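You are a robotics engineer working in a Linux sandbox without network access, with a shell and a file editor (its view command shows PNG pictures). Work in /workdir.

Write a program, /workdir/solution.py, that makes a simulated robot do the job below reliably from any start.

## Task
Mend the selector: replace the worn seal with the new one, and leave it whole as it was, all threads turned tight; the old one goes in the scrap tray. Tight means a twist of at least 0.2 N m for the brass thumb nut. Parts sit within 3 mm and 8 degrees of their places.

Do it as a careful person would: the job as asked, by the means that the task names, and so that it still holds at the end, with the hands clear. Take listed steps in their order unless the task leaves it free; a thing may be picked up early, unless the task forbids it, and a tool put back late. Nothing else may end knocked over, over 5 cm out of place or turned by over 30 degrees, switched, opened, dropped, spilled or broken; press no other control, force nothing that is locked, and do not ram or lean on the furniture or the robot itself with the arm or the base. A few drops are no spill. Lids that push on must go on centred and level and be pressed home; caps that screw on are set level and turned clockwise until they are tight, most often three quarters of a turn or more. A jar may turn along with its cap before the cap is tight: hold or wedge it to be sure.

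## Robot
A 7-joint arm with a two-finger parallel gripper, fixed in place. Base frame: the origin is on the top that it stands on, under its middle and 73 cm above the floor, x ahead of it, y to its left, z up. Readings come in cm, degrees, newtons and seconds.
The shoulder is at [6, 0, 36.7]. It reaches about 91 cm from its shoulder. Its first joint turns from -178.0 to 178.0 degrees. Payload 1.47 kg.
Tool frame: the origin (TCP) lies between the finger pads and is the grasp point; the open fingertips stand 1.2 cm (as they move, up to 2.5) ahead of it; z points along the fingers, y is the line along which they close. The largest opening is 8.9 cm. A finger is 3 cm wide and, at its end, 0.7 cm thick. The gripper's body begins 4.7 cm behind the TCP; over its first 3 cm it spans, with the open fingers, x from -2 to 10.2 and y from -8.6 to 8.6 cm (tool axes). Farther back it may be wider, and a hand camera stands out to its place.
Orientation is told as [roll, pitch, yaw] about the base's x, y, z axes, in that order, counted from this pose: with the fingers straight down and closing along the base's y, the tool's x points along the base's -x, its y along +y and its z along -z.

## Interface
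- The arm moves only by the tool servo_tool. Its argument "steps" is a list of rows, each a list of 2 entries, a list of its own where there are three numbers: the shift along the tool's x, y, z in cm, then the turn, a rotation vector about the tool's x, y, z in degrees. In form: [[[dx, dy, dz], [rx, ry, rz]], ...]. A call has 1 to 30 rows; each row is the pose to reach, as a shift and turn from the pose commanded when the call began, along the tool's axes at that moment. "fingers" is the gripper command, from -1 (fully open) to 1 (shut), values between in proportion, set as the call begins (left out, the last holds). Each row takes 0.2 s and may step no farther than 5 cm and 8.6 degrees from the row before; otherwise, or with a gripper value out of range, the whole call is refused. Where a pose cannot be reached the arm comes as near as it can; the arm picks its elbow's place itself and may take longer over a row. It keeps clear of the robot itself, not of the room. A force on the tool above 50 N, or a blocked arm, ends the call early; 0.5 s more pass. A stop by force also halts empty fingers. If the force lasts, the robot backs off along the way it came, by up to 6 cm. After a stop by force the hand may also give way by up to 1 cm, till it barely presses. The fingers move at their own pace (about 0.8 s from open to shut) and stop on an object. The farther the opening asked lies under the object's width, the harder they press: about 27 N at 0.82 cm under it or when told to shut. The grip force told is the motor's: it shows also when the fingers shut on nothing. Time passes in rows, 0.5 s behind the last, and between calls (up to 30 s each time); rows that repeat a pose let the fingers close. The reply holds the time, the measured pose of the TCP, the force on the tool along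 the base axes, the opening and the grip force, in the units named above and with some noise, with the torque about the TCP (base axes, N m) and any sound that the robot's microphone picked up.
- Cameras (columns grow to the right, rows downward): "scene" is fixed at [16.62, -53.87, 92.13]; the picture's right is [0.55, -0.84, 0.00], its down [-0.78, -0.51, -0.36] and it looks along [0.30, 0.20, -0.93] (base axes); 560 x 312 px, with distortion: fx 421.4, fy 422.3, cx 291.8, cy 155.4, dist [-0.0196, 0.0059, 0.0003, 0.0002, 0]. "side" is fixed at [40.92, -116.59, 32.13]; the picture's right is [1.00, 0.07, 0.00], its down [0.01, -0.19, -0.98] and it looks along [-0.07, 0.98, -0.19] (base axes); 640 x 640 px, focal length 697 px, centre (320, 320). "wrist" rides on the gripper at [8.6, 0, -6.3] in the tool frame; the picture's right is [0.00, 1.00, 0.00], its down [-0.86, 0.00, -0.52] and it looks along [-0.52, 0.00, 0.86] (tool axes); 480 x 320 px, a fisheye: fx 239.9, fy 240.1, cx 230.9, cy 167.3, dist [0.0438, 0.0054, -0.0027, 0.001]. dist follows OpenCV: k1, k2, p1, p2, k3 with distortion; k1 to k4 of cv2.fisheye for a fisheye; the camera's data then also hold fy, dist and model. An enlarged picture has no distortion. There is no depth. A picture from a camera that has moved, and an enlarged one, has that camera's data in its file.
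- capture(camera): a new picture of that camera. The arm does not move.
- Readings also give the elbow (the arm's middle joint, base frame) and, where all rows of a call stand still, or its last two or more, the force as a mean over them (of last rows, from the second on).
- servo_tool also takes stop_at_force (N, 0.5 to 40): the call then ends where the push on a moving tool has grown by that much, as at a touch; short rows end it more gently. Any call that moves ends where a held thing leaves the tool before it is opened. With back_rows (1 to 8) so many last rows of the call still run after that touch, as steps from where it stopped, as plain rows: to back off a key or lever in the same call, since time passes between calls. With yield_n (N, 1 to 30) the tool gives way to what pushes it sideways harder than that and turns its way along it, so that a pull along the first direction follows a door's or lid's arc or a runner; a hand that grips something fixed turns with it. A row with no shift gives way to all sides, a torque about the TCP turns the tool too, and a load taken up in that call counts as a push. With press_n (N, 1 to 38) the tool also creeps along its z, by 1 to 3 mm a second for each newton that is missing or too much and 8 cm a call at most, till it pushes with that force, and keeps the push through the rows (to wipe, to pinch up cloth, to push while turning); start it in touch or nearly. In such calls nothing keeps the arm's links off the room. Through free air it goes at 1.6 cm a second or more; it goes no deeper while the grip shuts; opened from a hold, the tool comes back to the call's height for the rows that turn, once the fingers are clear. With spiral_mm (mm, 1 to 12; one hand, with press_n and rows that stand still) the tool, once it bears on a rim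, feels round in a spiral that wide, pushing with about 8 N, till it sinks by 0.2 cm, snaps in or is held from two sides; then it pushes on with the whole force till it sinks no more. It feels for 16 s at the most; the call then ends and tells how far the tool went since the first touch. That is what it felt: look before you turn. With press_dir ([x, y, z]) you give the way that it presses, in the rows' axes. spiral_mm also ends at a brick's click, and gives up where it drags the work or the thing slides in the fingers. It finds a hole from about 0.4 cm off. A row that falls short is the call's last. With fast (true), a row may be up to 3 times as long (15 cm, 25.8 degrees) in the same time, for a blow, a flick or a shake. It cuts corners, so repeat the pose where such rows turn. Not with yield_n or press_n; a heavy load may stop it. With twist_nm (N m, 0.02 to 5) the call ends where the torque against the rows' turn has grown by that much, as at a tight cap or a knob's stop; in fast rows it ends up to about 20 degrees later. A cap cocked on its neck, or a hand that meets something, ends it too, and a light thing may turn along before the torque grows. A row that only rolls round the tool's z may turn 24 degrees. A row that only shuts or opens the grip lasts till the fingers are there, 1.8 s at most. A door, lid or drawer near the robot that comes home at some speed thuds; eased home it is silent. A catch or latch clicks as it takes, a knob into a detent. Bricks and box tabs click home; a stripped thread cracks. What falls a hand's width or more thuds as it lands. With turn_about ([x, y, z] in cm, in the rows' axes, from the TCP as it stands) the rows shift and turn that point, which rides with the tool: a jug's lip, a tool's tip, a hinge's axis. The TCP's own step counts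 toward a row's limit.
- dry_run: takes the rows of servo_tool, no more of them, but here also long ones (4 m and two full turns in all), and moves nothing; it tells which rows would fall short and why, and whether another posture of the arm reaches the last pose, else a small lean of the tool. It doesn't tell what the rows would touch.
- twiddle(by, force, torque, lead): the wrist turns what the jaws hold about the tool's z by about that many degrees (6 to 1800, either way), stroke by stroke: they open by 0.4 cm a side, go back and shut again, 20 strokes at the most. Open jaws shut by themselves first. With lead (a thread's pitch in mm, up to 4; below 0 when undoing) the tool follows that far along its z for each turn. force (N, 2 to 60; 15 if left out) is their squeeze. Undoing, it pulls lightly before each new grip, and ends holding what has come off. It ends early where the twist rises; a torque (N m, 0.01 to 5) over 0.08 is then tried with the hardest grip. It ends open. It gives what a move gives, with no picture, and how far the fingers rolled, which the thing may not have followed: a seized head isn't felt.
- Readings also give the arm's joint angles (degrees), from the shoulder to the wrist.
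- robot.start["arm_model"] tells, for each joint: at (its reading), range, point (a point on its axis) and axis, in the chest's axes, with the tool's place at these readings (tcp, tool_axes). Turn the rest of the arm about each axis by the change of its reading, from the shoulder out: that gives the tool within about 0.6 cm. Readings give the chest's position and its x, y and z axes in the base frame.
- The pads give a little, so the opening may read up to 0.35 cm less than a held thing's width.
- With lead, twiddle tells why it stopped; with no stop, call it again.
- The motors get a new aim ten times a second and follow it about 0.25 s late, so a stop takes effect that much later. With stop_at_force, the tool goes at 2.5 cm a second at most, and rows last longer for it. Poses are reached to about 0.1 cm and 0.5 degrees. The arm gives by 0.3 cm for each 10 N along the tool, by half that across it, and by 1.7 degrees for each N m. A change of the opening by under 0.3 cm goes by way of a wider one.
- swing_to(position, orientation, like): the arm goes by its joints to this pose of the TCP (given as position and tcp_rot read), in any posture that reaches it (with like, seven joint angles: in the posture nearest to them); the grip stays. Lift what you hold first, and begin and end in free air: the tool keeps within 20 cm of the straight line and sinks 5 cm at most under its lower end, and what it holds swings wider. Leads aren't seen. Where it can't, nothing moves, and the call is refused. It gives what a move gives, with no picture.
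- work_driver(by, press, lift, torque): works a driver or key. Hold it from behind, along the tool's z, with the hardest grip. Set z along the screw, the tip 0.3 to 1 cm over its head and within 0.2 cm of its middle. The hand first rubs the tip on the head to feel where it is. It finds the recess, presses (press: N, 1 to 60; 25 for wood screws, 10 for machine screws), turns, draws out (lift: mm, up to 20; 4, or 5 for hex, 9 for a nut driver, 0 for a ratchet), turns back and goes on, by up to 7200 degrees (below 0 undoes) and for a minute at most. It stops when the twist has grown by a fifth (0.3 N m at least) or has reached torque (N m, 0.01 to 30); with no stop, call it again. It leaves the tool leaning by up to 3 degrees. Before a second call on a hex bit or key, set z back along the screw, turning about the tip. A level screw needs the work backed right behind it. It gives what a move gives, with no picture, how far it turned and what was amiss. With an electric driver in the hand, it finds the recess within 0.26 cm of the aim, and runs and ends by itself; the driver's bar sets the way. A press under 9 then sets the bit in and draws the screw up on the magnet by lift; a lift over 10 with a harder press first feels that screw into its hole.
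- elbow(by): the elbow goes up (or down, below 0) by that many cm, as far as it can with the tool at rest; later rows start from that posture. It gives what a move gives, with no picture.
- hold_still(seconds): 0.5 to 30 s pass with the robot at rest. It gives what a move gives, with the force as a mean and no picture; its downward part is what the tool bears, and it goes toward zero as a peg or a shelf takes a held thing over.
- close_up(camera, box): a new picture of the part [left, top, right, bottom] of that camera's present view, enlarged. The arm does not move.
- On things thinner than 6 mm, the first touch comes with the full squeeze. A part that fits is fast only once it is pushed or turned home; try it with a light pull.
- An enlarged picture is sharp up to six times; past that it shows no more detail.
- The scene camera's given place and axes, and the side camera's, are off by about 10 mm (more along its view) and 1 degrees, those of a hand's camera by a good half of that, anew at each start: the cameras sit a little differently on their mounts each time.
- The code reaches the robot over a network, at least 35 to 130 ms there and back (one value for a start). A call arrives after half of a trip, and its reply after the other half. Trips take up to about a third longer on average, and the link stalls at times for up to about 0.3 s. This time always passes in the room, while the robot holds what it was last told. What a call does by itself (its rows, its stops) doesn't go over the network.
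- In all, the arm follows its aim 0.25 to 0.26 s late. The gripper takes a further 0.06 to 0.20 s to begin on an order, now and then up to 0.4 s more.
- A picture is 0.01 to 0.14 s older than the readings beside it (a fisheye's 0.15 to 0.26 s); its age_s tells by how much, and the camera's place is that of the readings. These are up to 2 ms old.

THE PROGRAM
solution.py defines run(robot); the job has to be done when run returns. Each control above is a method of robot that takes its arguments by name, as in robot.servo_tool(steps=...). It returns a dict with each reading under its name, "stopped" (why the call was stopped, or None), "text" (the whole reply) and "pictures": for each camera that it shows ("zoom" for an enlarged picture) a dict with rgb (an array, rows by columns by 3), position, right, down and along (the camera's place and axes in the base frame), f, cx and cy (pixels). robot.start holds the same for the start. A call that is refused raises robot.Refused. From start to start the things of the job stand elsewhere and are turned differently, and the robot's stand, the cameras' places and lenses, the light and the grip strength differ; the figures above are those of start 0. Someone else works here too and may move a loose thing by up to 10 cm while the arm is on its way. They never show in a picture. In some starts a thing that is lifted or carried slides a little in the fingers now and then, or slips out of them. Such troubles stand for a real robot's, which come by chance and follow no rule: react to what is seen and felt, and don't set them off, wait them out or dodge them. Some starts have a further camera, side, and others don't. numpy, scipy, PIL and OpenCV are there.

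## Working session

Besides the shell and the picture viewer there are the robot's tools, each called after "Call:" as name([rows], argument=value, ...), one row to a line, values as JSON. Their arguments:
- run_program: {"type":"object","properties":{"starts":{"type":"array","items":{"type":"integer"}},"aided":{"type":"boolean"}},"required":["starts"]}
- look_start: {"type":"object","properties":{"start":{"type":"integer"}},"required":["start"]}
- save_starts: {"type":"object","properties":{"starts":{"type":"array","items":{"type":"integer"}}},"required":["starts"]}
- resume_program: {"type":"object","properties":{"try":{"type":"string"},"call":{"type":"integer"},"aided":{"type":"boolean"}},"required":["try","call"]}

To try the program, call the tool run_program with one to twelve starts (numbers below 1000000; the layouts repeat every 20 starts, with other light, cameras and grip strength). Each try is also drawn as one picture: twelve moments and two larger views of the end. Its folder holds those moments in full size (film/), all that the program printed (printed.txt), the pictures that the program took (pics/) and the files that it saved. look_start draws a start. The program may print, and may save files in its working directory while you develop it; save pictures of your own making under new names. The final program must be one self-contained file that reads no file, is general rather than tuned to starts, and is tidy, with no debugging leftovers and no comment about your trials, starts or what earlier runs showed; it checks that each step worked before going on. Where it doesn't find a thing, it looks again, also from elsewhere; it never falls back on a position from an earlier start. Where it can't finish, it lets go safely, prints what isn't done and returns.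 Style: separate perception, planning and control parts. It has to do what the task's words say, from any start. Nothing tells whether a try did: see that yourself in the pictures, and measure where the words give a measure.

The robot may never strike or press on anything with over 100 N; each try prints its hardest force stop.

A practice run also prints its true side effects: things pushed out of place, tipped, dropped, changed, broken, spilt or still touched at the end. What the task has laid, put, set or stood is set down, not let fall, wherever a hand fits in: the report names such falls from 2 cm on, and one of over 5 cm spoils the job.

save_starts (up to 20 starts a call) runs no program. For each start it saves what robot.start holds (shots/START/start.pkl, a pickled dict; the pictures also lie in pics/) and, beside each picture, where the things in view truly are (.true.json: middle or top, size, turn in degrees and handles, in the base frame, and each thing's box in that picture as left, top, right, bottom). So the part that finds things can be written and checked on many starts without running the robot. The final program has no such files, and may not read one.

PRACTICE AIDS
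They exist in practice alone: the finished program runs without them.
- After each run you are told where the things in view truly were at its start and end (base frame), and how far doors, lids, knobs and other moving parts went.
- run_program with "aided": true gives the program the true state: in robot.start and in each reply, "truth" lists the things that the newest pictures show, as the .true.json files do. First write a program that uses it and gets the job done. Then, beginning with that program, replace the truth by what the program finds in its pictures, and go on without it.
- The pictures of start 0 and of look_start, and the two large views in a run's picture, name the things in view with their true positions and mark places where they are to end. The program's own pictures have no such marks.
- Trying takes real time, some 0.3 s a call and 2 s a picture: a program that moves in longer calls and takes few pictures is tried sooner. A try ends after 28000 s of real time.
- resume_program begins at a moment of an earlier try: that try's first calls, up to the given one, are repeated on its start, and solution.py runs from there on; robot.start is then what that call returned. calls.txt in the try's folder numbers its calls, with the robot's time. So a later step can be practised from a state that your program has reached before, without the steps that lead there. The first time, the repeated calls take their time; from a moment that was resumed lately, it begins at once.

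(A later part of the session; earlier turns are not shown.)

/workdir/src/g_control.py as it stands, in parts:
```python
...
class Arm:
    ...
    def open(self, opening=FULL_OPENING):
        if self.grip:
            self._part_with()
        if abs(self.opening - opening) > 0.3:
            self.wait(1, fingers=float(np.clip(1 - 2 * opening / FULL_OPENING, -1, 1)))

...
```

Call:
run_program(starts=[57,41,42,48,49,50,51,52,55,56,59])

```text
start 57: the program ran to its end; ended at 1310 s after 695 calls; force stops 0; side effects: none; picture: runs/054_start57/film.png
truly, at the start (base frame, cm): new seal middle [35.6, -17.9, 0.6], turned -78.0 degrees; stator head middle [44.9, -35.7, 8.0], turned -45.0 degrees; brass thumb nut middle [40.8, -31.6, 8.1], turned -45.0 degrees; brass thumb nut middle [49.0, -39.8, 8.1], turned -45.0 degrees; worn seal middle [44.9, -35.7, 5.9], turned -45.0 degrees; scrap tray top [58.4, -47.5, 0.4], turned -51.0 degrees; filter cartridge middle [30.1, 21.6, 3.5], turned -45.0 degrees; filter cartridge middle [27.2, 18.7, 3.5], turned -45.0 degrees; reagent tube middle [24.4, 15.9, 3.2], turned -45.0 degrees; reagent tube middle [21.6, 13.1, 3.2], turned -45.0 degrees; leaflet middle [69.3, -18.8, 13.3], turned -27.0 degrees; pipette tip middle [18.7, 10.3, 3.0], turned -45.0 degrees; pipette tip middle [15.9, 7.4, 3.0], turned -45.0 degrees; tip module middle [23.4, 26.8, 2.1], turned -52.0 degrees
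truly, at the end (base frame, cm): new seal middle [44.9, -35.7, 5.9], turned -45.0 degrees; stator head middle [44.9, -35.8, 8.0], turned -46.0 degrees; brass thumb nut middle [40.8, -31.6, 8.0], turned 52.0 degrees; brass thumb nut middle [49.0, -39.8, 8.1], turned 80.0 degrees; worn seal middle [58.6, -47.4, 1.0], turned 0.0 degrees; scrap tray top [58.5, -47.5, 0.4], turned -51.0 degrees; scrap tray middle [58.5, -47.5, 1.4], turned -51.0 degrees; leaflet middle [69.3, -18.8, 13.3], turned -27.0 degrees

start 41: the program ran to its end; ended at 1018 s after 609 calls; force stops 0; side effects: none; picture: runs/054_start41/film.png
truly, at the start (base frame, cm): new seal middle [41.0, 7.1, 0.6], turned -133.0 degrees; stator head middle [67.0, 6.5, 8.0], turned 0.0 degrees; brass thumb nut middle [61.2, 6.5, 8.1], turned 0.0 degrees; brass thumb nut middle [72.8, 6.5, 8.1], turned 0.0 degrees; worn seal middle [67.0, 6.5, 5.9], turned 0.0 degrees; scrap tray top [87.3, 9.0, 0.4], turned -17.0 degrees
truly, at the end (base frame, cm): new seal middle [67.0, 6.5, 5.9], turned 180.0 degrees; stator head middle [67.0, 6.4, 8.0], turned 0.0 degrees; brass thumb nut middle [61.2, 6.5, 8.1], turned 118.0 degrees; brass thumb nut middle [72.8, 6.5, 8.1], turned 115.0 degrees; worn seal middle [87.6, 9.2, 1.0], turned 25.0 degrees; scrap tray top [87.3, 9.1, 0.4], turned -18.0 degrees; scrap tray middle [87.3, 9.1, 1.4], turned -18.0 degrees; leaflet middle [57.4, 32.0, 13.3], turned -6.0 degrees

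start 42: the program ran to its end; ended at 1013 s after 614 calls; force stops 0; side effects: none; picture: runs/054_start42/film.png
truly, at the start (base frame, cm): new seal middle [39.9, -16.3, 0.6], turned -136.0 degrees; stator head middle [41.4, -32.2, 8.0], turned -45.0 degrees; brass thumb nut middle [37.3, -28.1, 8.1], turned -45.0 degrees; brass thumb nut middle [45.5, -36.3, 8.1], turned -45.0 degrees; scrap tray top [57.5, -37.2, 0.4], turned -48.0 degrees; leaflet middle [65.7, -17.1, 13.3], turned -47.0 degrees; filter cartridge middle [23.7, 22.3, 3.5], turned -45.0 degrees; reagent tube middle [20.9, 19.4, 3.2], turned -45.0 degrees; filter cartridge middle [26.5, 25.1, 3.5], turned -45.0 degrees; reagent tube middle [18.0, 16.6, 3.2], turned -45.0 degrees
truly, at the end (base frame, cm): new seal middle [41.3, -32.2, 5.9], turned 135.0 degrees; stator head middle [41.3, -32.2, 8.0], turned -45.0 degrees; brass thumb nut middle [37.3, -28.1, 8.1], turned 51.0 degrees; brass thumb nut middle [45.5, -36.3, 8.1], turned 78.0 degrees; worn seal middle [57.6, -37.2, 1.0], turned 6.0 degrees; scrap tray top [57.6, -37.2, 0.4], turned -48.0 degrees; scrap tray middle [57.6, -37.2, 1.4], turned -48.0 degrees; leaflet middle [65.7, -17.1, 13.3], turned -47.0 degrees

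start 48: the program ran to its end; ended at 933 s after 589 calls; force stops 0; side effects: none; picture: runs/054_start48/film.png
truly, at the start (base frame, cm): new seal middle [4.4, -42.4, 0.6], turned -92.0 degrees; stator head middle [11.5, -42.0, 8.0], turned -90.0 degrees; brass thumb nut middle [11.5, -36.2, 8.1], turned -90.0 degrees; brass thumb nut middle [11.5, -47.8, 8.1], turned -90.0 degrees; worn seal middle [11.5, -42.0, 5.9], turned -90.0 degrees; scrap tray top [2.4, -60.9, 0.4], turned -87.0 degrees; scrap tray middle [2.4, -60.9, 1.4], turned -87.0 degrees; leaflet middle [43.4, -48.5, 13.3], turned -103.0 degrees
truly, at the end (base frame, cm): new seal middle [11.5, -42.0, 5.9], turned -90.0 degrees; stator head middle [11.5, -42.0, 8.0], turned -90.0 degrees; brass thumb nut middle [11.5, -36.2, 8.1], turned 18.0 degrees; brass thumb nut middle [11.5, -47.8, 8.0], turned 33.0 degrees; worn seal middle [2.4, -61.0, 1.0], turned -136.0 degrees; scrap tray top [2.4, -60.9, 0.4], turned -87.0 degrees; scrap tray middle [2.4, -60.9, 1.4], turned -87.0 degrees; leaflet middle [43.4, -48.5, 13.3], turned -103.0 degrees
Trouble: the far nut slipped out of the fingers.

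start 49: the program ran to its end; ended at 998 s after 609 calls; force stops 0; side effects: none; picture: runs/054_start49/film.png
truly, at the start (base frame, cm): new seal middle [35.2, -48.0, 0.6], turned 88.0 degrees; stator head middle [41.4, -32.2, 8.0], turned -45.0 degrees; brass thumb nut middle [37.3, -28.1, 8.1], turned -45.0 degrees; brass thumb nut middle [45.5, -36.3, 8.1], turned -45.0 degrees; worn seal middle [41.4, -32.2, 5.9], turned -45.0 degrees; scrap tray top [61.1, -46.9, 0.4], turned -47.0 degrees
truly, at the end (base frame, cm): new seal middle [41.4, -32.2, 5.9], turned 135.0 degrees; stator head middle [41.4, -32.2, 8.0], turned -45.0 degrees; brass thumb nut middle [37.3, -28.1, 8.1], turned 62.0 degrees; brass thumb nut middle [45.5, -36.3, 8.0], turned 65.0 degrees; worn seal middle [61.0, -46.7, 1.0], turned -14.0 degrees; scrap tray top [61.1, -46.9, 0.4], turned -47.0 degrees; scrap tray middle [61.1, -46.9, 1.4], turned -47.0 degrees; leaflet middle [63.7, -18.0, 13.3], turned -29.0 degrees

start 50: the program ran to its end; ended at 997 s after 602 calls; force stops 0; side effects: none; picture: runs/054_start50/film.png
truly, at the start (base frame, cm): new seal middle [41.0, -35.2, 0.6], turned -133.0 degrees; stator head middle [44.9, -28.6, 8.0], turned -45.0 degrees; brass thumb nut middle [40.8, -24.5, 8.1], turned -45.0 degrees; brass thumb nut middle [49.0, -32.7, 8.1], turned -45.0 degrees; worn seal middle [44.9, -28.6, 5.9], turned -45.0 degrees; scrap tray top [67.5, -36.1, 0.4], turned -49.0 degrees; leaflet middle [56.5, -5.9, 13.3], turned -47.0 degrees
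truly, at the end (base frame, cm): new seal middle [44.9, -28.7, 5.9], turned -46.0 degrees; stator head middle [44.9, -28.7, 8.0], turned -45.0 degrees; brass thumb nut middle [40.8, -24.5, 8.1], turned 77.0 degrees; brass thumb nut middle [49.0, -32.7, 8.1], turned 71.0 degrees; worn seal middle [66.8, -36.7, 1.0], turned 30.0 degrees; scrap tray top [67.5, -36.1, 0.4], turned -49.0 degrees; scrap tray middle [67.5, -36.1, 1.4], turned -49.0 degrees; leaflet middle [56.5, -5.9, 13.3], turned -47.0 degrees

start 51: the program ran to its end; ended at 1030 s after 600 calls; force stops 0; side effects: none; picture: runs/054_start51/film.png
truly, at the start (base frame, cm): new seal middle [47.8, 45.6, 0.6], turned 89.0 degrees; stator head middle [35.7, 52.0, 8.0], turned 45.0 degrees; brass thumb nut middle [31.6, 47.9, 8.1], turned 45.0 degrees; brass thumb nut middle [39.8, 56.1, 8.1], turned 45.0 degrees; worn seal middle [35.7, 52.0, 5.9], turned 45.0 degrees; scrap tray top [50.6, 64.9, 0.4], turned -34.0 degrees; reagent tube middle [-15.9, 31.5, 3.2], turned 45.0 degrees; filter cartridge middle [-18.7, 34.3, 3.5], turned 45.0 degrees; reagent tube middle [-13.1, 28.6, 3.2], turned 45.0 degrees; filter cartridge middle [-21.6, 37.1, 3.5], turned 45.0 degrees; pipette tip middle [-10.3, 25.8, 3.0], turned 45.0 degrees; pipette tip middle [-7.4, 23.0, 3.0], turned 45.0 degrees; filter module middle [-19.7, 23.8, 2.1], turned 48.0 degrees; leaflet middle [17.3, 69.7, 13.3], turned 52.0 degrees; tip module middle [-26.8, 30.5, 2.1], turned 38.0 degrees; cold module middle [-12.9, 16.8, 2.1], turned 50.0 degrees
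truly, at the end (base frame, cm): new seal middle [35.7, 52.0, 5.9], turned 44.0 degrees; stator head middle [35.7, 52.0, 8.0], turned 44.0 degrees; brass thumb nut middle [31.6, 47.9, 8.1], turned 151.0 degrees; brass thumb nut middle [39.8, 56.1, 8.0], turned 148.0 degrees; worn seal middle [50.6, 64.9, 1.0], turned 49.0 degrees; scrap tray top [50.6, 64.9, 0.4], turned -34.0 degrees; scrap tray middle [50.6, 64.9, 1.4], turned -34.0 degrees; leaflet middle [17.3, 69.7, 13.3], turned 52.0 degrees

start 52: the program ran to its end; ended at 1041 s after 630 calls; force stops 0; side effects: none; picture: runs/054_start52/film.png
truly, at the start (base frame, cm): new seal middle [16.3, -25.8, 0.6], turned -172.0 degrees; stator head middle [34.3, -25.1, 8.0], turned -45.0 degrees; brass thumb nut middle [30.2, -21.0, 8.1], turned -45.0 degrees; brass thumb nut middle [38.4, -29.2, 8.1], turned -45.0 degrees; worn seal middle [34.3, -25.1, 5.9], turned -45.0 degrees; scrap tray top [45.0, -38.9, 0.4], turned 75.0 degrees; scrap tray middle [45.0, -38.9, 1.4], turned 75.0 degrees
truly, at the end (base frame, cm): new seal middle [34.3, -25.1, 5.9], turned 135.0 degrees; stator head middle [34.2, -25.1, 8.0], turned -45.0 degrees; brass thumb nut middle [30.2, -21.0, 8.1], turned 127.0 degrees; brass thumb nut middle [38.4, -29.2, 8.0], turned 102.0 degrees; worn seal middle [45.1, -39.0, 1.0], turned -48.0 degrees; scrap tray top [45.0, -38.9, 0.4], turned 75.0 degrees; scrap tray middle [45.0, -38.9, 1.4], turned 75.0 degrees; leaflet middle [59.2, -3.3, 13.3], turned -55.0 degrees

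start 55: the program ran to its end; ended at 1045 s after 610 calls; force stops 0; side effects: none; picture: runs/054_start55/film.png
truly, at the start (base frame, cm): new seal middle [60.6, -22.8, 0.6], turned 1.0 degrees; stator head middle [52.0, -35.7, 8.0], turned -45.0 degrees; brass thumb nut middle [47.9, -31.6, 8.1], turned -45.0 degrees; brass thumb nut middle [56.1, -39.8, 8.1], turned -45.0 degrees; worn seal middle [52.0, -35.7, 5.9], turned -45.0 degrees; scrap tray top [67.2, -43.9, 0.4], turned -141.0 degrees; leaflet middle [74.2, -12.4, 13.3], turned -44.0 degrees; pipette tip middle [25.8, 10.3, 3.0], turned -45.0 degrees; reagent tube middle [28.6, 13.1, 3.2], turned -45.0 degrees; reagent tube middle [31.5, 15.9, 3.2], turned -45.0 degrees; pipette tip middle [23.0, 7.4, 3.0], turned -45.0 degrees; filter cartridge middle [34.3, 18.7, 3.5], turned -45.0 degrees; filter cartridge middle [37.1, 21.6, 3.5], turned -45.0 degrees; filter module middle [23.8, 19.7, 2.1], turned -42.0 degrees
truly, at the end (base frame, cm): new seal middle [52.0, -35.7, 5.9], turned -46.0 degrees; stator head middle [52.0, -35.7, 8.0], turned -46.0 degrees; brass thumb nut middle [47.9, -31.6, 8.1], turned 76.0 degrees; brass thumb nut middle [56.1, -39.8, 8.1], turned 69.0 degrees; worn seal middle [67.3, -43.9, 1.0], turned -32.0 degrees; scrap tray top [67.2, -43.9, 0.4], turned -141.0 degrees; scrap tray middle [67.2, -43.9, 1.4], turned -141.0 degrees; leaflet middle [74.2, -12.4, 13.3], turned -44.0 degrees

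start 56: the program ran to its end; ended at 957 s after 598 calls; force stops 0; side effects: none; picture: runs/054_start56/film.png
truly, at the start (base frame, cm): new seal middle [42.1, -34.0, 0.6], turned 145.0 degrees; stator head middle [44.9, -28.6, 8.0], turned -45.0 degrees; brass thumb nut middle [40.8, -24.5, 8.1], turned -45.0 degrees; brass thumb nut middle [49.0, -32.7, 8.1], turned -45.0 degrees; worn seal middle [44.9, -28.6, 5.9], turned -45.0 degrees; scrap tray top [57.4, -45.2, 0.4], turned -10.0 degrees; scrap tray middle [57.4, -45.2, 1.4], turned -10.0 degrees; leaflet middle [59.5, -9.9, 13.3], turned -49.0 degrees
truly, at the end (base frame, cm): new seal middle [44.9, -28.7, 5.9], turned -45.0 degrees; stator head middle [44.9, -28.7, 8.0], turned -46.0 degrees; brass thumb nut middle [40.8, -24.5, 8.1], turned 11.0 degrees; brass thumb nut middle [49.0, -32.7, 8.1], turned 70.0 degrees; worn seal middle [57.5, -45.3, 1.0], turned -55.0 degrees; scrap tray top [57.4, -45.2, 0.4], turned -10.0 degrees; scrap tray middle [57.4, -45.2, 1.4], turned -10.0 degrees; leaflet middle [59.5, -9.9, 13.3], turned -49.0 degrees

start 59: the program ran to its end; ended at 1023 s after 637 calls; force stops 0; side effects: none; picture: runs/054_start59/film.png
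truly, at the start (base frame, cm): new seal middle [34.4, -23.8, 0.6], turned -85.0 degrees; stator head middle [48.4, -32.2, 8.0], turned -45.0 degrees; brass thumb nut middle [44.3, -28.1, 8.1], turned -45.0 degrees; brass thumb nut middle [52.5, -36.3, 8.1], turned -45.0 degrees; worn seal middle [48.4, -32.2, 5.9], turned -45.0 degrees; scrap tray top [56.5, -26.2, 0.4], turned -141.0 degrees; scrap tray middle [56.5, -26.2, 1.4], turned -141.0 degrees; leaflet middle [74.1, -12.1, 13.3], turned -31.0 degrees
truly, at the end (base frame, cm): new seal middle [48.5, -32.2, 5.9], turned -45.0 degrees; stator head middle [48.4, -32.2, 8.0], turned -46.0 degrees; brass thumb nut middle [44.3, -28.1, 8.1], turned 164.0 degrees; brass thumb nut middle [52.5, -36.3, 8.0], turned 66.0 degrees; worn seal middle [56.5, -26.3, 1.0], turned -17.0 degrees; scrap tray top [56.5, -26.2, 0.4], turned -141.0 degrees; scrap tray middle [56.5, -26.2, 1.4], turned -141.0 degrees; leaflet middle [74.1, -12.1, 13.3], turned -31.0 degrees
Trouble: the near nut slipped out of the fingers.
Trouble: the far nut hangs on its thread.
```

```bash
cd /workdir && sed -i "s/tw=re.findall(r\"twidd.\*'torque': (\[\\\\d.\]+).\*j7 \[-\\\\d.\]+ (.{0,5})\",L)/XX/" depth.py && python3 - <<'EOF'
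import re
s=open('depth.py').read()
s=s.replace('XX','''tw=re.findall(r"'fingers': 1.0, 'twist_nm': ([\\d.]+).*j7 [-\\d.]+ (.{0,25})",L)''')
open('depth.py','w').write(s)
EOF
grep -n "tw=" depth.py | cut -c1-200; python3 depth.py $(ls runs | grep ^054) | cut -c1-300; cat src/d_parts.py
```

```text
20:    tw=re.findall(r"'fingers': 1.0, 'twist_nm': ([\d.]+).*j7 [-\d.]+ (.{0,25})",L); F=re.findall(r"'fingers': 1.0.*gap [\d.]+ ([\d.]+)",L)
054_start41 depth ['71 (0.99, 38 px/cm)', '-2 (0.96, 41 px/cm)'] grip 28.0 0.25* 0.25* 0.25* 0.25*
054_start42 depth ['51 (0.95, 64 px/cm)', '10 (0.95, 74 px/cm)'] grip 26.2 0.25* 0.25* 0.25* 0.25*
054_start48 depth ['49 (0.98, 48 px/cm)', '?'] grip 26.6 0.25* 0.25* 0.25* 0.25*
054_start49 depth ['34 (0.98, 77 px/cm)', '22 (0.96, 70 px/cm)'] grip 27.9 0.25* 0.25* 0.25* 0.25*
054_start50 depth ['25 (1.00, 62 px/cm)', '52 (0.95, 57 px/cm)'] grip 27.6 0.25* 0.25* 0.25* 0.25*
054_start51 depth ['34 (0.98, 50 px/cm)', '?'] grip 27.9 0.25* 0.25* 0.25* 0.25*
054_start52 depth ['11 (0.97, 48 px/cm)', '23 (0.96, 52 px/cm)'] grip 27.7 0.25* 0.25* 0.25* 0.25*
054_start55 depth ['40 (0.99, 54 px/cm)', '22 (0.95, 59 px/cm)'] grip 27.5 0.25* 0.25* 0.25* 0.25*
054_start56 depth ['74 (0.86, 49 px/cm)', '-39 (0.79, 53 px/cm)'] grip 27.8 0.25* 0.25* 0.25* 0.25*
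054_start57 depth ['41 (1.00, 50 px/cm)', '-12 (0.97, 47 px/cm)'] grip 20.1 0.25 0.23 0.21* 0.25 0.23 0.21* 0.25 0.23 0.21* 0.25 0.23 0.21*
054_start59 depth ['83 (0.85, 57 px/cm)', '32 (0.98, 52 px/cm)'] grip 25.9 0.25* 0.25* 0.25* 0.25*
FLAT, FREE = np.eye(3)[:2], np.eye(3)


def slab(size, corner):
    """Corners of a box that stands on the origin and whose upright edges are rounded."""
    rounding = ring(corner, [0, size[2]], 20) @ turn(9 * UP)
    return rounding + np.sign(rounding) * [size[0] / 2 - corner, size[1] / 2 - corner, 0]


class Part:
    """A loose thing: its shape, how it shows in a picture, and where it was last seen."""
    size, solids, masks = None, None, None
    waist = None            # diameter, lower and upper end of the round that the fingers hold
    ledge = 0.0             # height of what juts out under the waist
    rests = (0,)            # the tilts at which it stays lying
    tolerance = 0.06        # the largest misfit of a true sighting

    def __init__(self, name, pose=None):
        self.name, self.pose = name, pose
        self.fell = False

    @property
    def middle(self):
        return self.pose.apply(self.size[2] / 2 * UP)

    @property
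    def toppled(self):
        return 12 < self.pose.tilt < 168

    @property
    def points(self):
        return np.vstack(self.solids)

    @property
    def boxes(self):
        """Places and sizes of boxes that hold the thing."""
        return [((0, 0, 0), self.size)]

    def glimpses(self, view, z):
        """Places over the height z where a wide picture may show the thing."""
        return spots(view, self.masks(view)[1], z + self.size[2] / 2, 0.55 * self.size[1], 1.6 * self.size[0])

    def sight(self, view, point):
        inner, outer = (outline(view, mask, point, self.size[1]) for mask in self.masks(view))
        if inner is None:
            return None
        pixels = np.vstack([inner, inner if outer is None else outer])
        return Silhouette(view, pixels, np.arange(len(pixels)) < len(inner), self.solids)

    def locate(self, sightings, gap_under):
        """The pose that sightings from several sides show, or None; gap_under(pose) is how it would float."""
        point, landmark = triangulate(sightings), sightings[0].landmark
        yaws = range(0, 180, 20) if any(isinstance(seen, Marks) for seen in sightings) else [0]

        def lying(tilt, turns):
            tilts = ring(tilt, [0], 12 if tilt % 180 else 1)
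            axes = [turn(vector) @ turn(yaw * UP) for vector in tilts for yaw in yaws]
            return best_fit(sightings, [Pose(point - R @ landmark, R) for R in axes], FREE, turns)

        def likeliest(poses, least, most):
            poses = [pose for pose in poses
                     if misfit(sightings, pose) < self.tolerance and least < gap_under(pose) < most]
            return min(poses, key=lambda pose: misfit(sightings, pose) + 0.01 * (pose.tilt > 1), default=None)

        resting = [lying(tilt, UP) for tilt in self.rests]
        return (likeliest(resting, -0.3, 0.3) or likeliest(resting, -0.3, 3.0)
                or likeliest([lying(tilt, FREE) for tilt in range(0, 181, 45)], -1.2, 3.0))


class Nut(Part):
    size = (2 * NUT_RADIUS, 2 * NUT_RADIUS, NUT_HEIGHT)
    solids = [ring(NUT_RADIUS, [COLLAR_HEIGHT, NUT_HEIGHT]), ring(COLLAR_RADIUS, [0, COLLAR_HEIGHT], 18)]
    masks = staticmethod(brass_masks)
    rests = (0, 44, 90, 180)
    waist = (2 * NUT_RADIUS, COLLAR_HEIGHT, NUT_HEIGHT)


class WornSeal(Part):
    size = (2 * SEAL_RADIUS, 2 * SEAL_RADIUS, SEAL_HEIGHT)
    solids = [ring(SEAL_RADIUS, [0, SEAL_HEIGHT])]
    masks = staticmethod(brown_masks)
    rests = (0, 90)
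    waist = (2 * SEAL_RADIUS, 0.0, SEAL_HEIGHT)


class NewSeal(WornSeal):
    masks = staticmethod(cream_masks)
    GROOVES = np.array([[x * GROOVE_LENGTH / 2, y * GROOVE_OFFSET, SEAL_HEIGHT]
                        for x, y in ((1, 1), (-1, 1), (-1, -1), (1, -1))])

    def sight(self, view, point):
        ends = groove_ends(view, point)
        return super().sight(view, point) if ends is None else Marks(view, ends, self.GROOVES)

    def locate(self, sightings, gap_under):
        """Without grooves in sight, a seal that lies flat is upside down, and one on edge faces as before."""
        pose = super().locate(sightings, gap_under)
        if pose is None or any(isinstance(seen, Marks) for seen in sightings):
            return pose
        expected = (self.pose or Pose()).axis - 2 * UP
        return pose if pose.axis @ expected > 0 else pose @ Pose(SEAL_HEIGHT * UP, turn([180, 0, 0]))


class Stator(Part):
    size = (*PLATE_SIZE[:2], STATOR_HEIGHT)
    solids = [lattice(np.linspace(-0.5, 0.5, 13), (-0.5, 0, 0.5), (0, 1)) * PLATE_SIZE,
              ring(BOSS_RADIUS, [STATOR_HEIGHT], 8)]
    waist = (2 * BOSS_RADIUS, PLATE_SIZE[2], BOSS_TOP)
    ledge = PLATE_SIZE[2]
    boxes = [((0, 0, 0), PLATE_SIZE), ((0, 0, 0), (2 * BOSS_RADIUS, 2 * BOSS_RADIUS, STATOR_HEIGHT))]
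    PORTS = ring(PORT_CIRCLE, [STATOR_HEIGHT], 6)

    def glimpses(self, view, z):
        tan = (view.hue > 20) & (view.hue < 50) & (view.saturation > 0.25) & (view.saturation < 0.6)
        merged = cv2.dilate(tan.astype(np.uint8), disc(view.focal[0] / (view.camera.p[2] - z)))
        return spots(view, merged, z + STATOR_HEIGHT, 2.2, 5.0)

    def sight(self, view, point):
        bores = port_bores(view, point + STATOR_HEIGHT / 2 * UP)
        return None if bores is None else Marks(view, bores, self.PORTS)

    def locate(self, sightings, gap_under):
        """The ports repeat every 60 degrees; the plate's long edges tell which way it lies."""
        pose = super().locate(sightings, gap_under)
        if pose is None:
            return None
        along = np.concatenate([np.linspace(-6, -3, 8), np.linspace(3, 6, 8)])
        across = np.linspace(-0.15, 0.15, 7) + PLATE_SIZE[1] / 2

        def edge_contrast(trial):
            strips = [seen.view.sample(seen.view.grey, trial.apply(lattice(along, side * across, [PLATE_SIZE[2]])))
                      for seen in sightings for side in (-1, 1)]
            steps = np.ptp(np.reshape(strips, (-1, len(across))), axis=1)
            return np.median(np.append(steps[np.isfinite(steps)], 0))

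        pose = max((pose @ Pose.level(0 * UP, yaw) for yaw in (0, 60, 120)), key=edge_contrast)
        return pose if pose.R[:, 0] @ self.pose.R[:, 0] > 0 else pose @ Pose.level(0 * UP, 180)


class Tray(Part):
    size = TRAY_SIZE
    solids = [slab(TRAY_SIZE, 1.0)]
    masks = staticmethod(red_masks)
    tolerance = 0.1

    @property
    def boxes(self):
        length, width, height = TRAY_SIZE
        ends = [((x * (length - TRAY_WALL), 0, 0), (TRAY_WALL, width, height)) for x in (-0.5, 0.5)]
        sides = [((0, y * (width - TRAY_WALL), 0), (length, TRAY_WALL, height)) for y in (-0.5, 0.5)]
        return [((0, 0, 0), (length, width, TRAY_FLOOR))] + ends + sides

    def holds(self, part):
        return bool(np.all(np.abs(self.pose.local(part.middle)) < np.array(TRAY_SIZE) * [0.45, 0.45, 0.85]))

    def locate_in(self, view, place):
        """The tray's pose from one picture of a place on the table, or None."""
        seen = self.sight(view, place)
        if seen is None:
            return None
        guesses = [Pose.level(place * [1, 1, 0], yaw) for yaw in range(0, 180, 15)]
        pose = best_fit([seen], guesses, FLAT, UP, tries=5)
        return pose if misfit([seen], pose) < self.tolerance + 2.2 / view.scale_at(place) else None
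```

View /workdir/runs/054_start59/film.png

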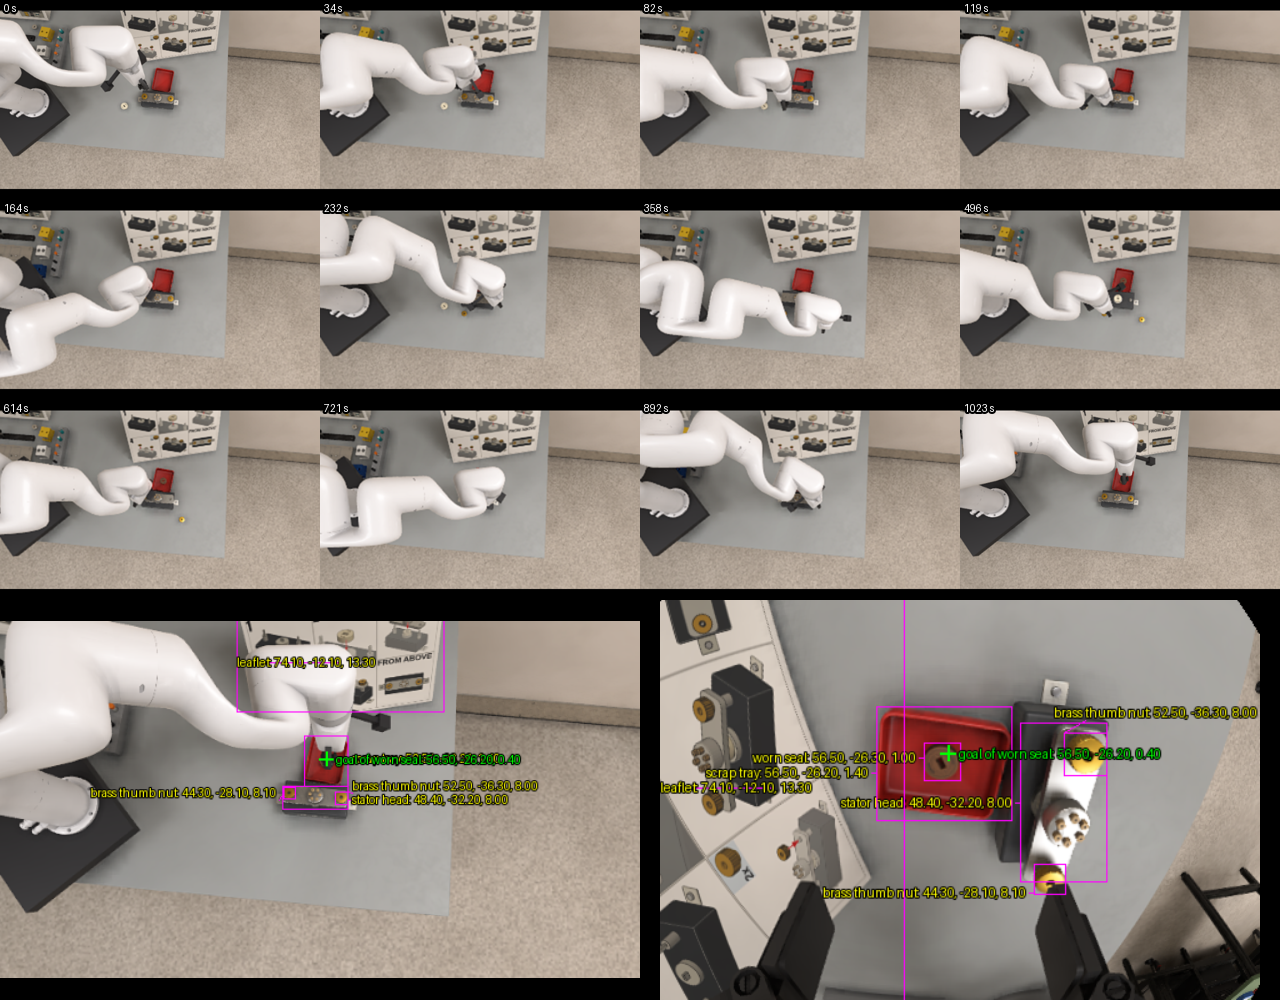

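```bash
cd /workdir && grep -n "_examine \[new seal\|_examine \[worn" runs/054_start49/log.txt | cut -c1-150; ls runs/054_start49/pics | grep png | tr '\n' ' ' | cut -c1-1500; ls pics v | head -60
```

```text
28: 38   47.8 _examine [new seal:P([  6.766 -15.511   0.006] yaw 133.2 tilt 0.0) [ 35.167 -47.955   0.6  ] -75] -> True  cpu 0.2
280:275  437.3 _examine [worn seal:P([-0.064  0.006  5.256] yaw 47.3 tilt 0.0) [ 41.37  -32.174   5.9  ] -45.000] -> True  cpu 0.2
314:302  480.9 _examine [worn seal:P([24.114  3.619  0.36 ] yaw 27.0 tilt 0.0) [ 61.073 -46.779   1.206] 29.973] -> True  cpu 0.3
320:308  490.1 _examine [new seal:P([  6.764 -15.554   0.015] yaw 133.2 tilt 0.0) [ 35.19  -47.928   0.606] 29.603] -> True  cpu 0.2
351:333  527.0 _examine [new seal:P([ 0.013 -0.004  5.293] yaw -179.9 tilt 0.0) [ 41.401 -32.17    5.941] 30.000] -> True  cpu 0.2
646:605  992.2 _examine [worn seal:P([24.126  3.627  0.328] yaw 34.1 tilt 0.0) [ 60.984 -46.661   0.96 ] 0.148] -> True  cpu 0.2
000_scene.png 000_side.png 000_wrist.png 001_scene.png 005_wrist.png 009_wrist.png 013_wrist.png 017_zoom.png 020_zoom.png 024_zoom.png 027_zoom.png 031_zoom.png 035_zoom.png 036_zoom.png 037_zoom.png 038_wrist.png 041_zoom.png 045_zoom.png 046_wrist.png 053_wrist.png 057_wrist.png 061_wrist.png 065_zoom.png 066_wrist.png 070_zoom.png 074_zoom.png 157_zoom.png 159_zoom.png 164_zoom.png 172_zoom.png 175_zoom.png 178_zoom.png 182_zoom.png 260_zoom.png 262_zoom.png 267_zoom.png 274_zoom.png 277_zoom.png 281_zoom.png 284_zoom.png 288_zoom.png 293_zoom.png 295_zoom.png 300_zoom.png 307_zoom.png 311_zoom.png 314_zoom.png 317_zoom.png 321_zoom.png 326_zoom.png 329_zoom.png 333_zoom.png 334_wrist.png 343_zoom.png 346_zoom.png 349_zoom.png 352_zoom.png 356_zoom.png 362_zoom.png 364_zoom.png 368_zoom.png 375_zoom.png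 378_zoom.png 382_zoom.png 385_zoom.png 389_zoom.png 394_zoom.png 396_zoom.png 401_zoom.png 408_zoom.png 411_zoom.png 414_zoom.png 417_zoom.png 422_zoom.png 427_zoom.png 429_zoom.png 434_zoom.png 497_zoom.png 500_zoom.png 503_zoom.png 506_zoom.png 511_zoom.png 516_zoom.png 518_zoom.png 522_zoom.png 578_zoom.png 581_zoom.png 651_wrist.png 654_zoom.png 655_wrist.png 659_zoom.png 662_zoom.png 663_zoom.png 664_zoom.png 
pics:

v:
a.png
b.png
m1.png
m_scene0.png
m_scene1.png
m_side0.png
m_side1.png
m_wrist0.png
m_wrist1.png
reg.png
```

```bash
cd /workdir && python3 - <<'EOF'
import cv2,numpy as np
fs=['293','352','364','378','020','396']
ims=[cv2.resize(cv2.imread(f'runs/054_start49/pics/{f}_zoom.png'),(420,420)) for f in fs]
cv2.imwrite('v/sym.png',np.vstack([np.hstack(ims[:3]),np.hstack(ims[3:])]))
EOF
```

```text
(no output)
```

View /workdir/v/sym.png

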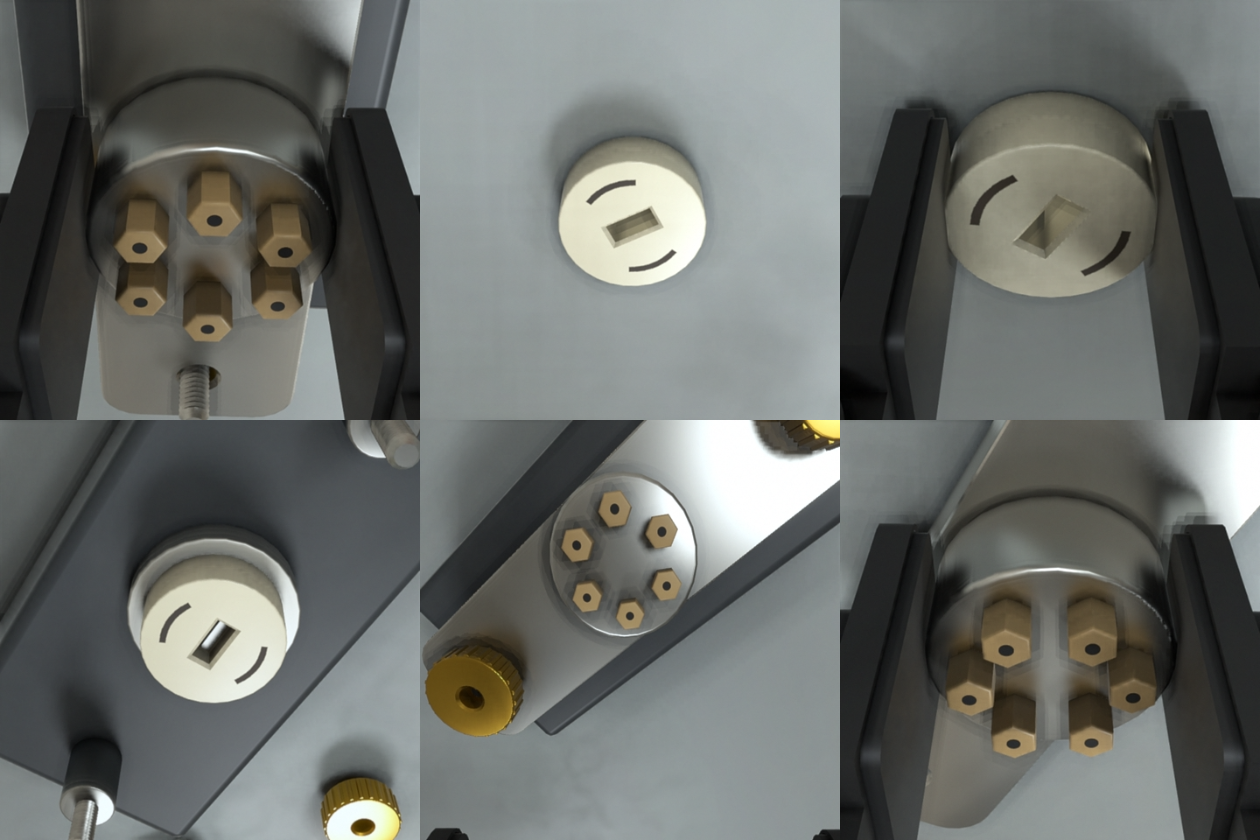

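```bash
cd /workdir && cat src/b_view.py src/c_fit.py
```

```text
# ============================================================================
# Perception
# ============================================================================

class View:
    """One picture with its camera; tint is the colour that grey shows in."""

    def __init__(self, picture, tint=1.0):
        self.picture = picture
        rgb = np.ascontiguousarray(np.asarray(picture["rgb"]) / tint, np.float32)
        axes = np.column_stack([picture[name] for name in ("right", "down", "along")])
        self.camera = Pose(picture["position"], Rotation.from_matrix(axes).as_matrix())
        self.focal = np.array([picture["f"], picture.get("fy", picture["f"])], float)
        self.centre = np.array([picture["cx"], picture["cy"]], float)
        self.size = np.array(rgb.shape[1::-1])
        self.fisheye = picture.get("model") == "fisheye"
        self.dist = np.array(picture.get("dist", np.zeros(5)), float)
        self.smooth = cv2.GaussianBlur(rgb, (0, 0), 0.8)
        hue, self.saturation, self.value = cv2.split(cv2.cvtColor(self.smooth, cv2.COLOR_RGB2HSV))
        self.hue = wrap(hue)
        self.grey = self.smooth.mean(axis=2)

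    def _bend(self, angle):
        """Distance from the picture's centre, in focal lengths, of a ray at this angle."""
        k = self.dist
        if self.fisheye:
            return angle * np.polyval([k[3], k[2], k[1], k[0], 1], angle ** 2)
        r = np.tan(np.minimum(angle, 1.4))
        return r * np.polyval([k[1], k[0], 1], np.minimum(r, 1.2) ** 2)

    def project(self, points):
        local = self.camera.local(points)
        angle = np.arctan2(np.hypot(local[..., 0], local[..., 1]), local[..., 2])
        return unit(local[..., :2]) * self._bend(angle)[..., None] * self.focal + self.centre

    def rays(self, pixels):
        flat = (np.asarray(pixels, float) - self.centre) / self.focal
        angles = np.linspace(0, 1.4, 1400)
        angle = np.interp(np.linalg.norm(flat, axis=-1, keepdims=True), self._bend(angles), angles)
        return np.concatenate([unit(flat) * np.sin(angle), np.cos(angle)], axis=-1) @ self.camera.R.T

    def on_level(self, pixels, z):
        """Where the pixels' rays meet the level plane at height z."""
        rays = self.rays(pixels)
        return self.camera.p + rays * (z - self.camera.p[2]) / np.minimum(rays[..., 2:], -1e-3)

    def scale_at(self, point):
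        """Pixels per cm at a point."""
        local = self.camera.local(point)
        return self.focal[0] / max(np.linalg.norm(local) if self.fisheye else local[2], 1.0)

    def inside(self, pixels, margin=0):
        return np.all((pixels >= margin) & (pixels <= self.size - 1 - margin), axis=-1)

    def sample(self, image, points, outside=np.nan):
        """The image's values where the points show."""
        pixels = np.rint(self.project(points)).astype(int)
        seen = self.inside(pixels)
        pixels = np.clip(pixels, 0, self.size - 1)
        values = image[pixels[..., 1], pixels[..., 0]].astype(float)
        values[~seen] = outside
        return values


class WristView(View):
    """A wrist picture. Its camera's given pose is rough, so the hand's pose and the mount are used."""

    def __init__(self, picture, hand, mount, tint):
        super().__init__(picture, tint)
        self.hand, self.camera = hand, hand @ mount


def brass_masks(view):
    """Pixels that are surely brass and those that may be: its flanks show pale, and steel mirrors it."""
    hued = (view.hue > 27) & (view.hue < 75) & (view.value > 18)
    sure = np.interp(view.value, [160, 230], [0.68, 0.25])
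    return hued & (view.saturation > sure), hued & (view.saturation > 0.22)


def brown_masks(view):
    hued = (view.hue > 10) & (view.hue < 31) & (view.value > 18)
    return hued & (view.saturation > 0.42), hued & (view.saturation > 0.2)


def cream_masks(view):
    tinged = (view.hue > 15) & (view.hue < 70) & (view.saturation > 0.085) & (view.saturation < 0.36)
    return 2 * [(tinged & (view.value > 60)) | (np.max(view.picture["rgb"], axis=2) > 246)]


def red_masks(view):
    return 2 * [(np.abs(view.hue) < 11) & (view.saturation > 0.45) & (view.value > 35)]


def patches(mask, least=4):
    """The pixels (column, row) of each connected patch of a mask."""
    labels, _ = ndimage.label(mask)
    for number, box in enumerate(ndimage.find_objects(labels), 1):
        rows, columns = np.nonzero(labels[box] == number)
        if len(rows) >= least:
            yield np.column_stack([columns + box[1].start, rows + box[0].start])


def spots(view, mask, z, smallest, largest):
    """Places, taken to be at height z, of the patches whose diameter is in the given range."""
    found = []
    for pixels in patches(ndimage.binary_fill_holes(mask)):
        place = view.on_level(pixels.mean(axis=0), z)
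        if smallest < 2 * np.sqrt(len(pixels) / np.pi) / view.scale_at(place) < largest:
            found.append(place)
    return found


def sight_valves(view):
    """Rough poses of what looks like two brass nuts over a dark body, the likeliest first."""
    brassy = (view.hue > 24) & (view.hue < 62) & (view.saturation > 0.52) & (view.value > 40)
    nuts = spots(view, brassy, NUT_SEAT + 1.2, 1.2, 3.8)
    body = lattice(np.linspace(-6.5, 6.5, 9), (-2.8, 2.8), (1.5, 4.0))
    around = lattice(np.linspace(-12, 12, 9), (-9, 9), (0,))
    rated = []
    for a, b in combinations(nuts, 2):
        error = abs(flat_distance(a, b) - 2 * STUD_X)
        if error > 1.5:
            continue
        middle = (a + b) / 2 * [1, 1, 0]
        pose = Pose.level(middle, heading((b - a) * np.sign(np.dot(b - a, middle) + 1e-9)))
        shade = np.percentile(view.sample(view.grey, pose.apply(body), 255), 30)
        shade /= np.median(view.sample(view.grey, pose.apply(around), 128)) + 1
        if shade < 0.75:
            rated.append((error + shade, pose))
    return [pose for _, pose in sorted(rated, key=lambda entry: entry[0])]


def surroundings(valve):
    """Points round the valve, most of which are bare table."""
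    return valve.apply(np.vstack([ring(radius, [0]) for radius in (11, 14, 17)]))


def table_tint(views, valve):
    colours = [view.sample((view.smooth + 1) / (view.grey[..., None] + 1), surroundings(valve))
               for view in views]
    return np.nanmedian(np.vstack(colours), axis=0)


def table_mask(view, valve):
    """The even, colourless surface that spreads from round the valve."""
    slope = np.hypot(*np.gradient(np.log(view.grey + 8)))
    labels, _ = ndimage.label(ndimage.binary_opening((view.saturation < 0.045) & (slope < 0.03)))
    seeds = surroundings(valve)
    light = view.sample(view.grey, seeds, 0)
    counts = np.bincount(view.sample(labels, seeds[light >= 0.7 * np.median(light)], 0).astype(int))
    return np.isin(labels, np.flatnonzero(counts[1:] >= 5) + 1)


def disc(diameter):
    size = 2 * int(diameter / 2) + 1
    return cv2.getStructuringElement(cv2.MORPH_ELLIPSE, (size, size))


def counterclockwise(pixels):
    spokes = pixels - pixels.mean(axis=0)
    return pixels[np.argsort(-np.arctan2(spokes[:, 1], spokes[:, 0]))]


def outline(view, mask, point, diameter, count=100):
    """Rim pixels of the patch of about this diameter that shows nearest to a point, or None."""
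    scale, middle = view.scale_at(point), view.project(point)
    mask = cv2.morphologyEx(mask.astype(np.uint8), cv2.MORPH_CLOSE, disc(0.12 * scale))
    mask = ndimage.binary_fill_holes(mask).astype(np.uint8)
    mask = cv2.morphologyEx(mask, cv2.MORPH_OPEN, disc(0.25 * scale))
    rims = [rim[:, 0] for rim in cv2.findContours(mask, cv2.RETR_EXTERNAL, cv2.CHAIN_APPROX_NONE)[0]
            if 0.15 < cv2.contourArea(rim) / (diameter * scale) ** 2 < 3.0]
    if not rims:
        return None
    rim = min(rims, key=lambda rim: np.linalg.norm(rim.mean(axis=0) - middle))
    spokes = rim - cv2.convexHull(rim)[:, 0].mean(axis=0)
    sectors = np.floor(np.arctan2(spokes[:, 1], spokes[:, 0]) * count / (2 * np.pi))
    order = np.argsort(-np.linalg.norm(spokes, axis=1))
    rim = rim[order[np.unique(sectors[order], return_index=True)[1]]]
    rim = rim[view.inside(rim, 2)]
    return rim.astype(float) if len(rim) > count / 2 else None


def groove_ends(view, point):
    """Pixels of the four ends of the two grooves in a seal's face, or None."""
    scale = view.scale_at(point)
    dark = view.grey < 0.67 * cv2.morphologyEx(view.grey, cv2.MORPH_CLOSE, disc(0.3 * scale))
    streaks = []
    for pixels in patches(dark, least=0.04 * scale ** 2):
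        spread, axes = np.linalg.eigh(np.cov(pixels.T))
        half = np.sqrt(3 * spread[1]) * axes[:, 1]
        if 0.2 < np.linalg.norm(half) / scale < 0.85:
            streaks.append((pixels, pixels.mean(axis=0), half))
    rated = []
    for (first, a, half_a), (second, b, half_b) in combinations(streaks, 2):
        along = (half_a + np.copysign(1, half_a @ half_b) * half_b) / GROOVE_LENGTH
        axes = np.array([along, (a - b) / (2 * GROOVE_OFFSET)])
        most, least = np.linalg.svd(axes)[1] / scale
        if 0.6 < most < 1.6 and least > 0.3:
            flat = (np.vstack([first, second]) - (a + b) / 2) @ np.linalg.inv(axes)
            on_circle = np.mean(np.abs(np.linalg.norm(flat, axis=1) - PORT_CIRCLE) < 0.085)
            rated.append((on_circle, np.array([a + half_a, a - half_a, b + half_b, b - half_b])))
    on_circle, ends = max(rated, key=lambda entry: entry[0], default=(0, None))
    return counterclockwise(ends) if on_circle > 0.9 else None


def dots_on_tan(view, scale):
    """Pixels of the small dark dots on a tan ground, and their strengths, the strongest first."""
    radius = max(round(0.17 * scale), 2)
    hoop = cv2.circle(np.zeros((2 * radius + 1,) * 2, np.uint8), (radius, radius), radius, 1)
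    warmth = 2 * view.smooth[..., 0] - view.smooth[..., 2]
    depth = 0.85 * cv2.erode(warmth, hoop) - warmth
    tan = (view.hue > 15) & (view.hue < 62) & (view.saturation > 0.12) & (view.saturation < 0.7)
    tan = cv2.filter2D(tan.astype(np.float32), -1, hoop / hoop.sum())
    dots = []
    for pixels in patches(depth > 0.5, least=2):
        columns, rows = pixels.T
        if tan[rows, columns].max() > 0.5:
            weights = depth[rows, columns]
            dots.append((weights.sum(), *np.average(pixels, axis=0, weights=weights)))
    dots = np.array(sorted(dots, reverse=True)[:16]).reshape(-1, 3)
    return dots[:, 1:], dots[:, 0]


def port_bores(view, point):
    """Pixels of the stator's six port bores, or None."""
    scale = view.scale_at(point)
    dots, strengths = dots_on_tan(view, scale)
    hexagons = []
    for three in map(list, combinations(range(len(dots)), 3)):
        middle = dots[three].mean(axis=0)
        spokes = dots[three] - middle
        if 0.7 < np.linalg.norm(spokes, axis=1).max() / (PORT_CIRCLE * scale) < 1.5:
            gaps = np.linalg.norm((middle - spokes)[:, None] - dots, axis=2)
            six = list({*three, *gaps.argmin(axis=1)})
            if len(six) == 6 and gaps.min(axis=1).max() < 0.22 * scale:
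                hexagons.append(six)
    if not hexagons:
        return None
    return counterclockwise(dots[max(hexagons, key=lambda six: strengths[six].sum())])


@dataclass
class Marks:
    """Pixels that show a ring of known points of a part, from any one of them on."""
    view: View
    pixels: np.ndarray
    points: np.ndarray
    NOISE = 0.015

    @property
    def landmark(self):
        return self.points.mean(axis=0)

    def errors(self, pose):
        shown = self.view.project(pose.apply(self.points))
        gaps = (np.roll(self.pixels, k, axis=0) - shown for k in range(len(shown)))
        return min(gaps, key=np.linalg.norm).ravel() / self.view.scale_at(pose.p)


@dataclass
class Silhouette:
    """Pixels at the outline of a part that is made of convex solids, given by their corners."""
    view: View
    pixels: np.ndarray
    inner: np.ndarray       # whether a pixel may lie within the true outline, or else beyond it
    solids: list
    NOISE = 0.04
    COMPASS = ring(1.0, [0], 72)[:, :2].T

    @property
    def landmark(self):
        return self.solids[0].mean(axis=0)

    def errors(self, pose):
        reach = self.pixels @ self.COMPASS
        bounds = [(self.view.project(pose.apply(solid)) @ self.COMPASS).max(axis=0) for solid in self.solids]
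        beyond = np.min([(reach - bound).max(axis=1) for bound in bounds], axis=0) / self.view.scale_at(pose.p)
        return np.where(self.inner == (beyond > 0), beyond, 0.02 * np.tanh(beyond / 0.05))


def triangulate(sightings):
    """The point nearest to the rays through the sightings' middles."""
    rays = [sighting.view.rays(sighting.pixels.mean(axis=0)) for sighting in sightings]
    across = [np.eye(3) - np.outer(ray, ray) for ray in rays]
    origins = [matrix @ sighting.view.camera.p for matrix, sighting in zip(across, sightings)]
    return np.linalg.lstsq(np.vstack(across), np.concatenate(origins), rcond=None)[0]


def misfit(sightings, pose):
    """The typical error (cm) of a pose in the sighting that agrees least with it."""
    return max(np.percentile(np.abs(sighting.errors(pose)), 80) for sighting in sightings)


def fit(sightings, guess, shifts, turns=()):
    """Shifts and turns a pose along the given directions till it agrees best with the sightings."""
    shifts, turns = np.reshape(shifts, (-1, 3)), np.reshape(turns, (-1, 3))
    pivot = guess.apply(sightings[0].landmark)

    def pose(x):
        turned = guess.turned(np.degrees(x[len(shifts):] - 1) @ turns, pivot)
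        return turned.shifted((x[:len(shifts)] - 1) @ shifts)

    def errors(x):
        trial = pose(x)
        return np.concatenate([sighting.errors(trial) for sighting in sightings])

    x = np.ones(len(shifts) + len(turns))
    for scale in (0.15, 0.02):
        x = least_squares(errors, x, loss="cauchy", f_scale=scale, diff_step=1e-3,
                          xtol=2e-4, ftol=1e-4, max_nfev=25).x
    return pose(x)


def best_fit(sightings, guesses, shifts, turns=(), tries=2):
    def roughly(pose):
        return sum(np.abs(sighting.errors(pose)).mean() for sighting in sightings)

    fits = [fit(sightings, guess, shifts, turns) for guess in sorted(guesses, key=roughly)[:tries]]
    return min(fits, key=lambda pose: misfit(sightings, pose))


def calibrate(sightings, mount, stator):
    """Corrects the wrist camera's mount and the seated stator's pose by sightings of that stator."""
    def poses(x):
        return mount @ Pose(x[:3], turn(x[3:6])), Pose.level(stator.p + [x[6], x[7], 0], stator.yaw + x[8])

    def errors(x):
        camera, pose = poses(x)
        for sighting in sightings:
            sighting.view.camera = sighting.view.hand @ camera
        return np.concatenate([sighting.errors(pose) for sighting in sightings] + [0.005 * x[:6]])

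    x = np.zeros(9)
    for scale in (0.3, 0.02):
        x = least_squares(errors, x, loss="cauchy", f_scale=scale).x
    return poses(x)
```

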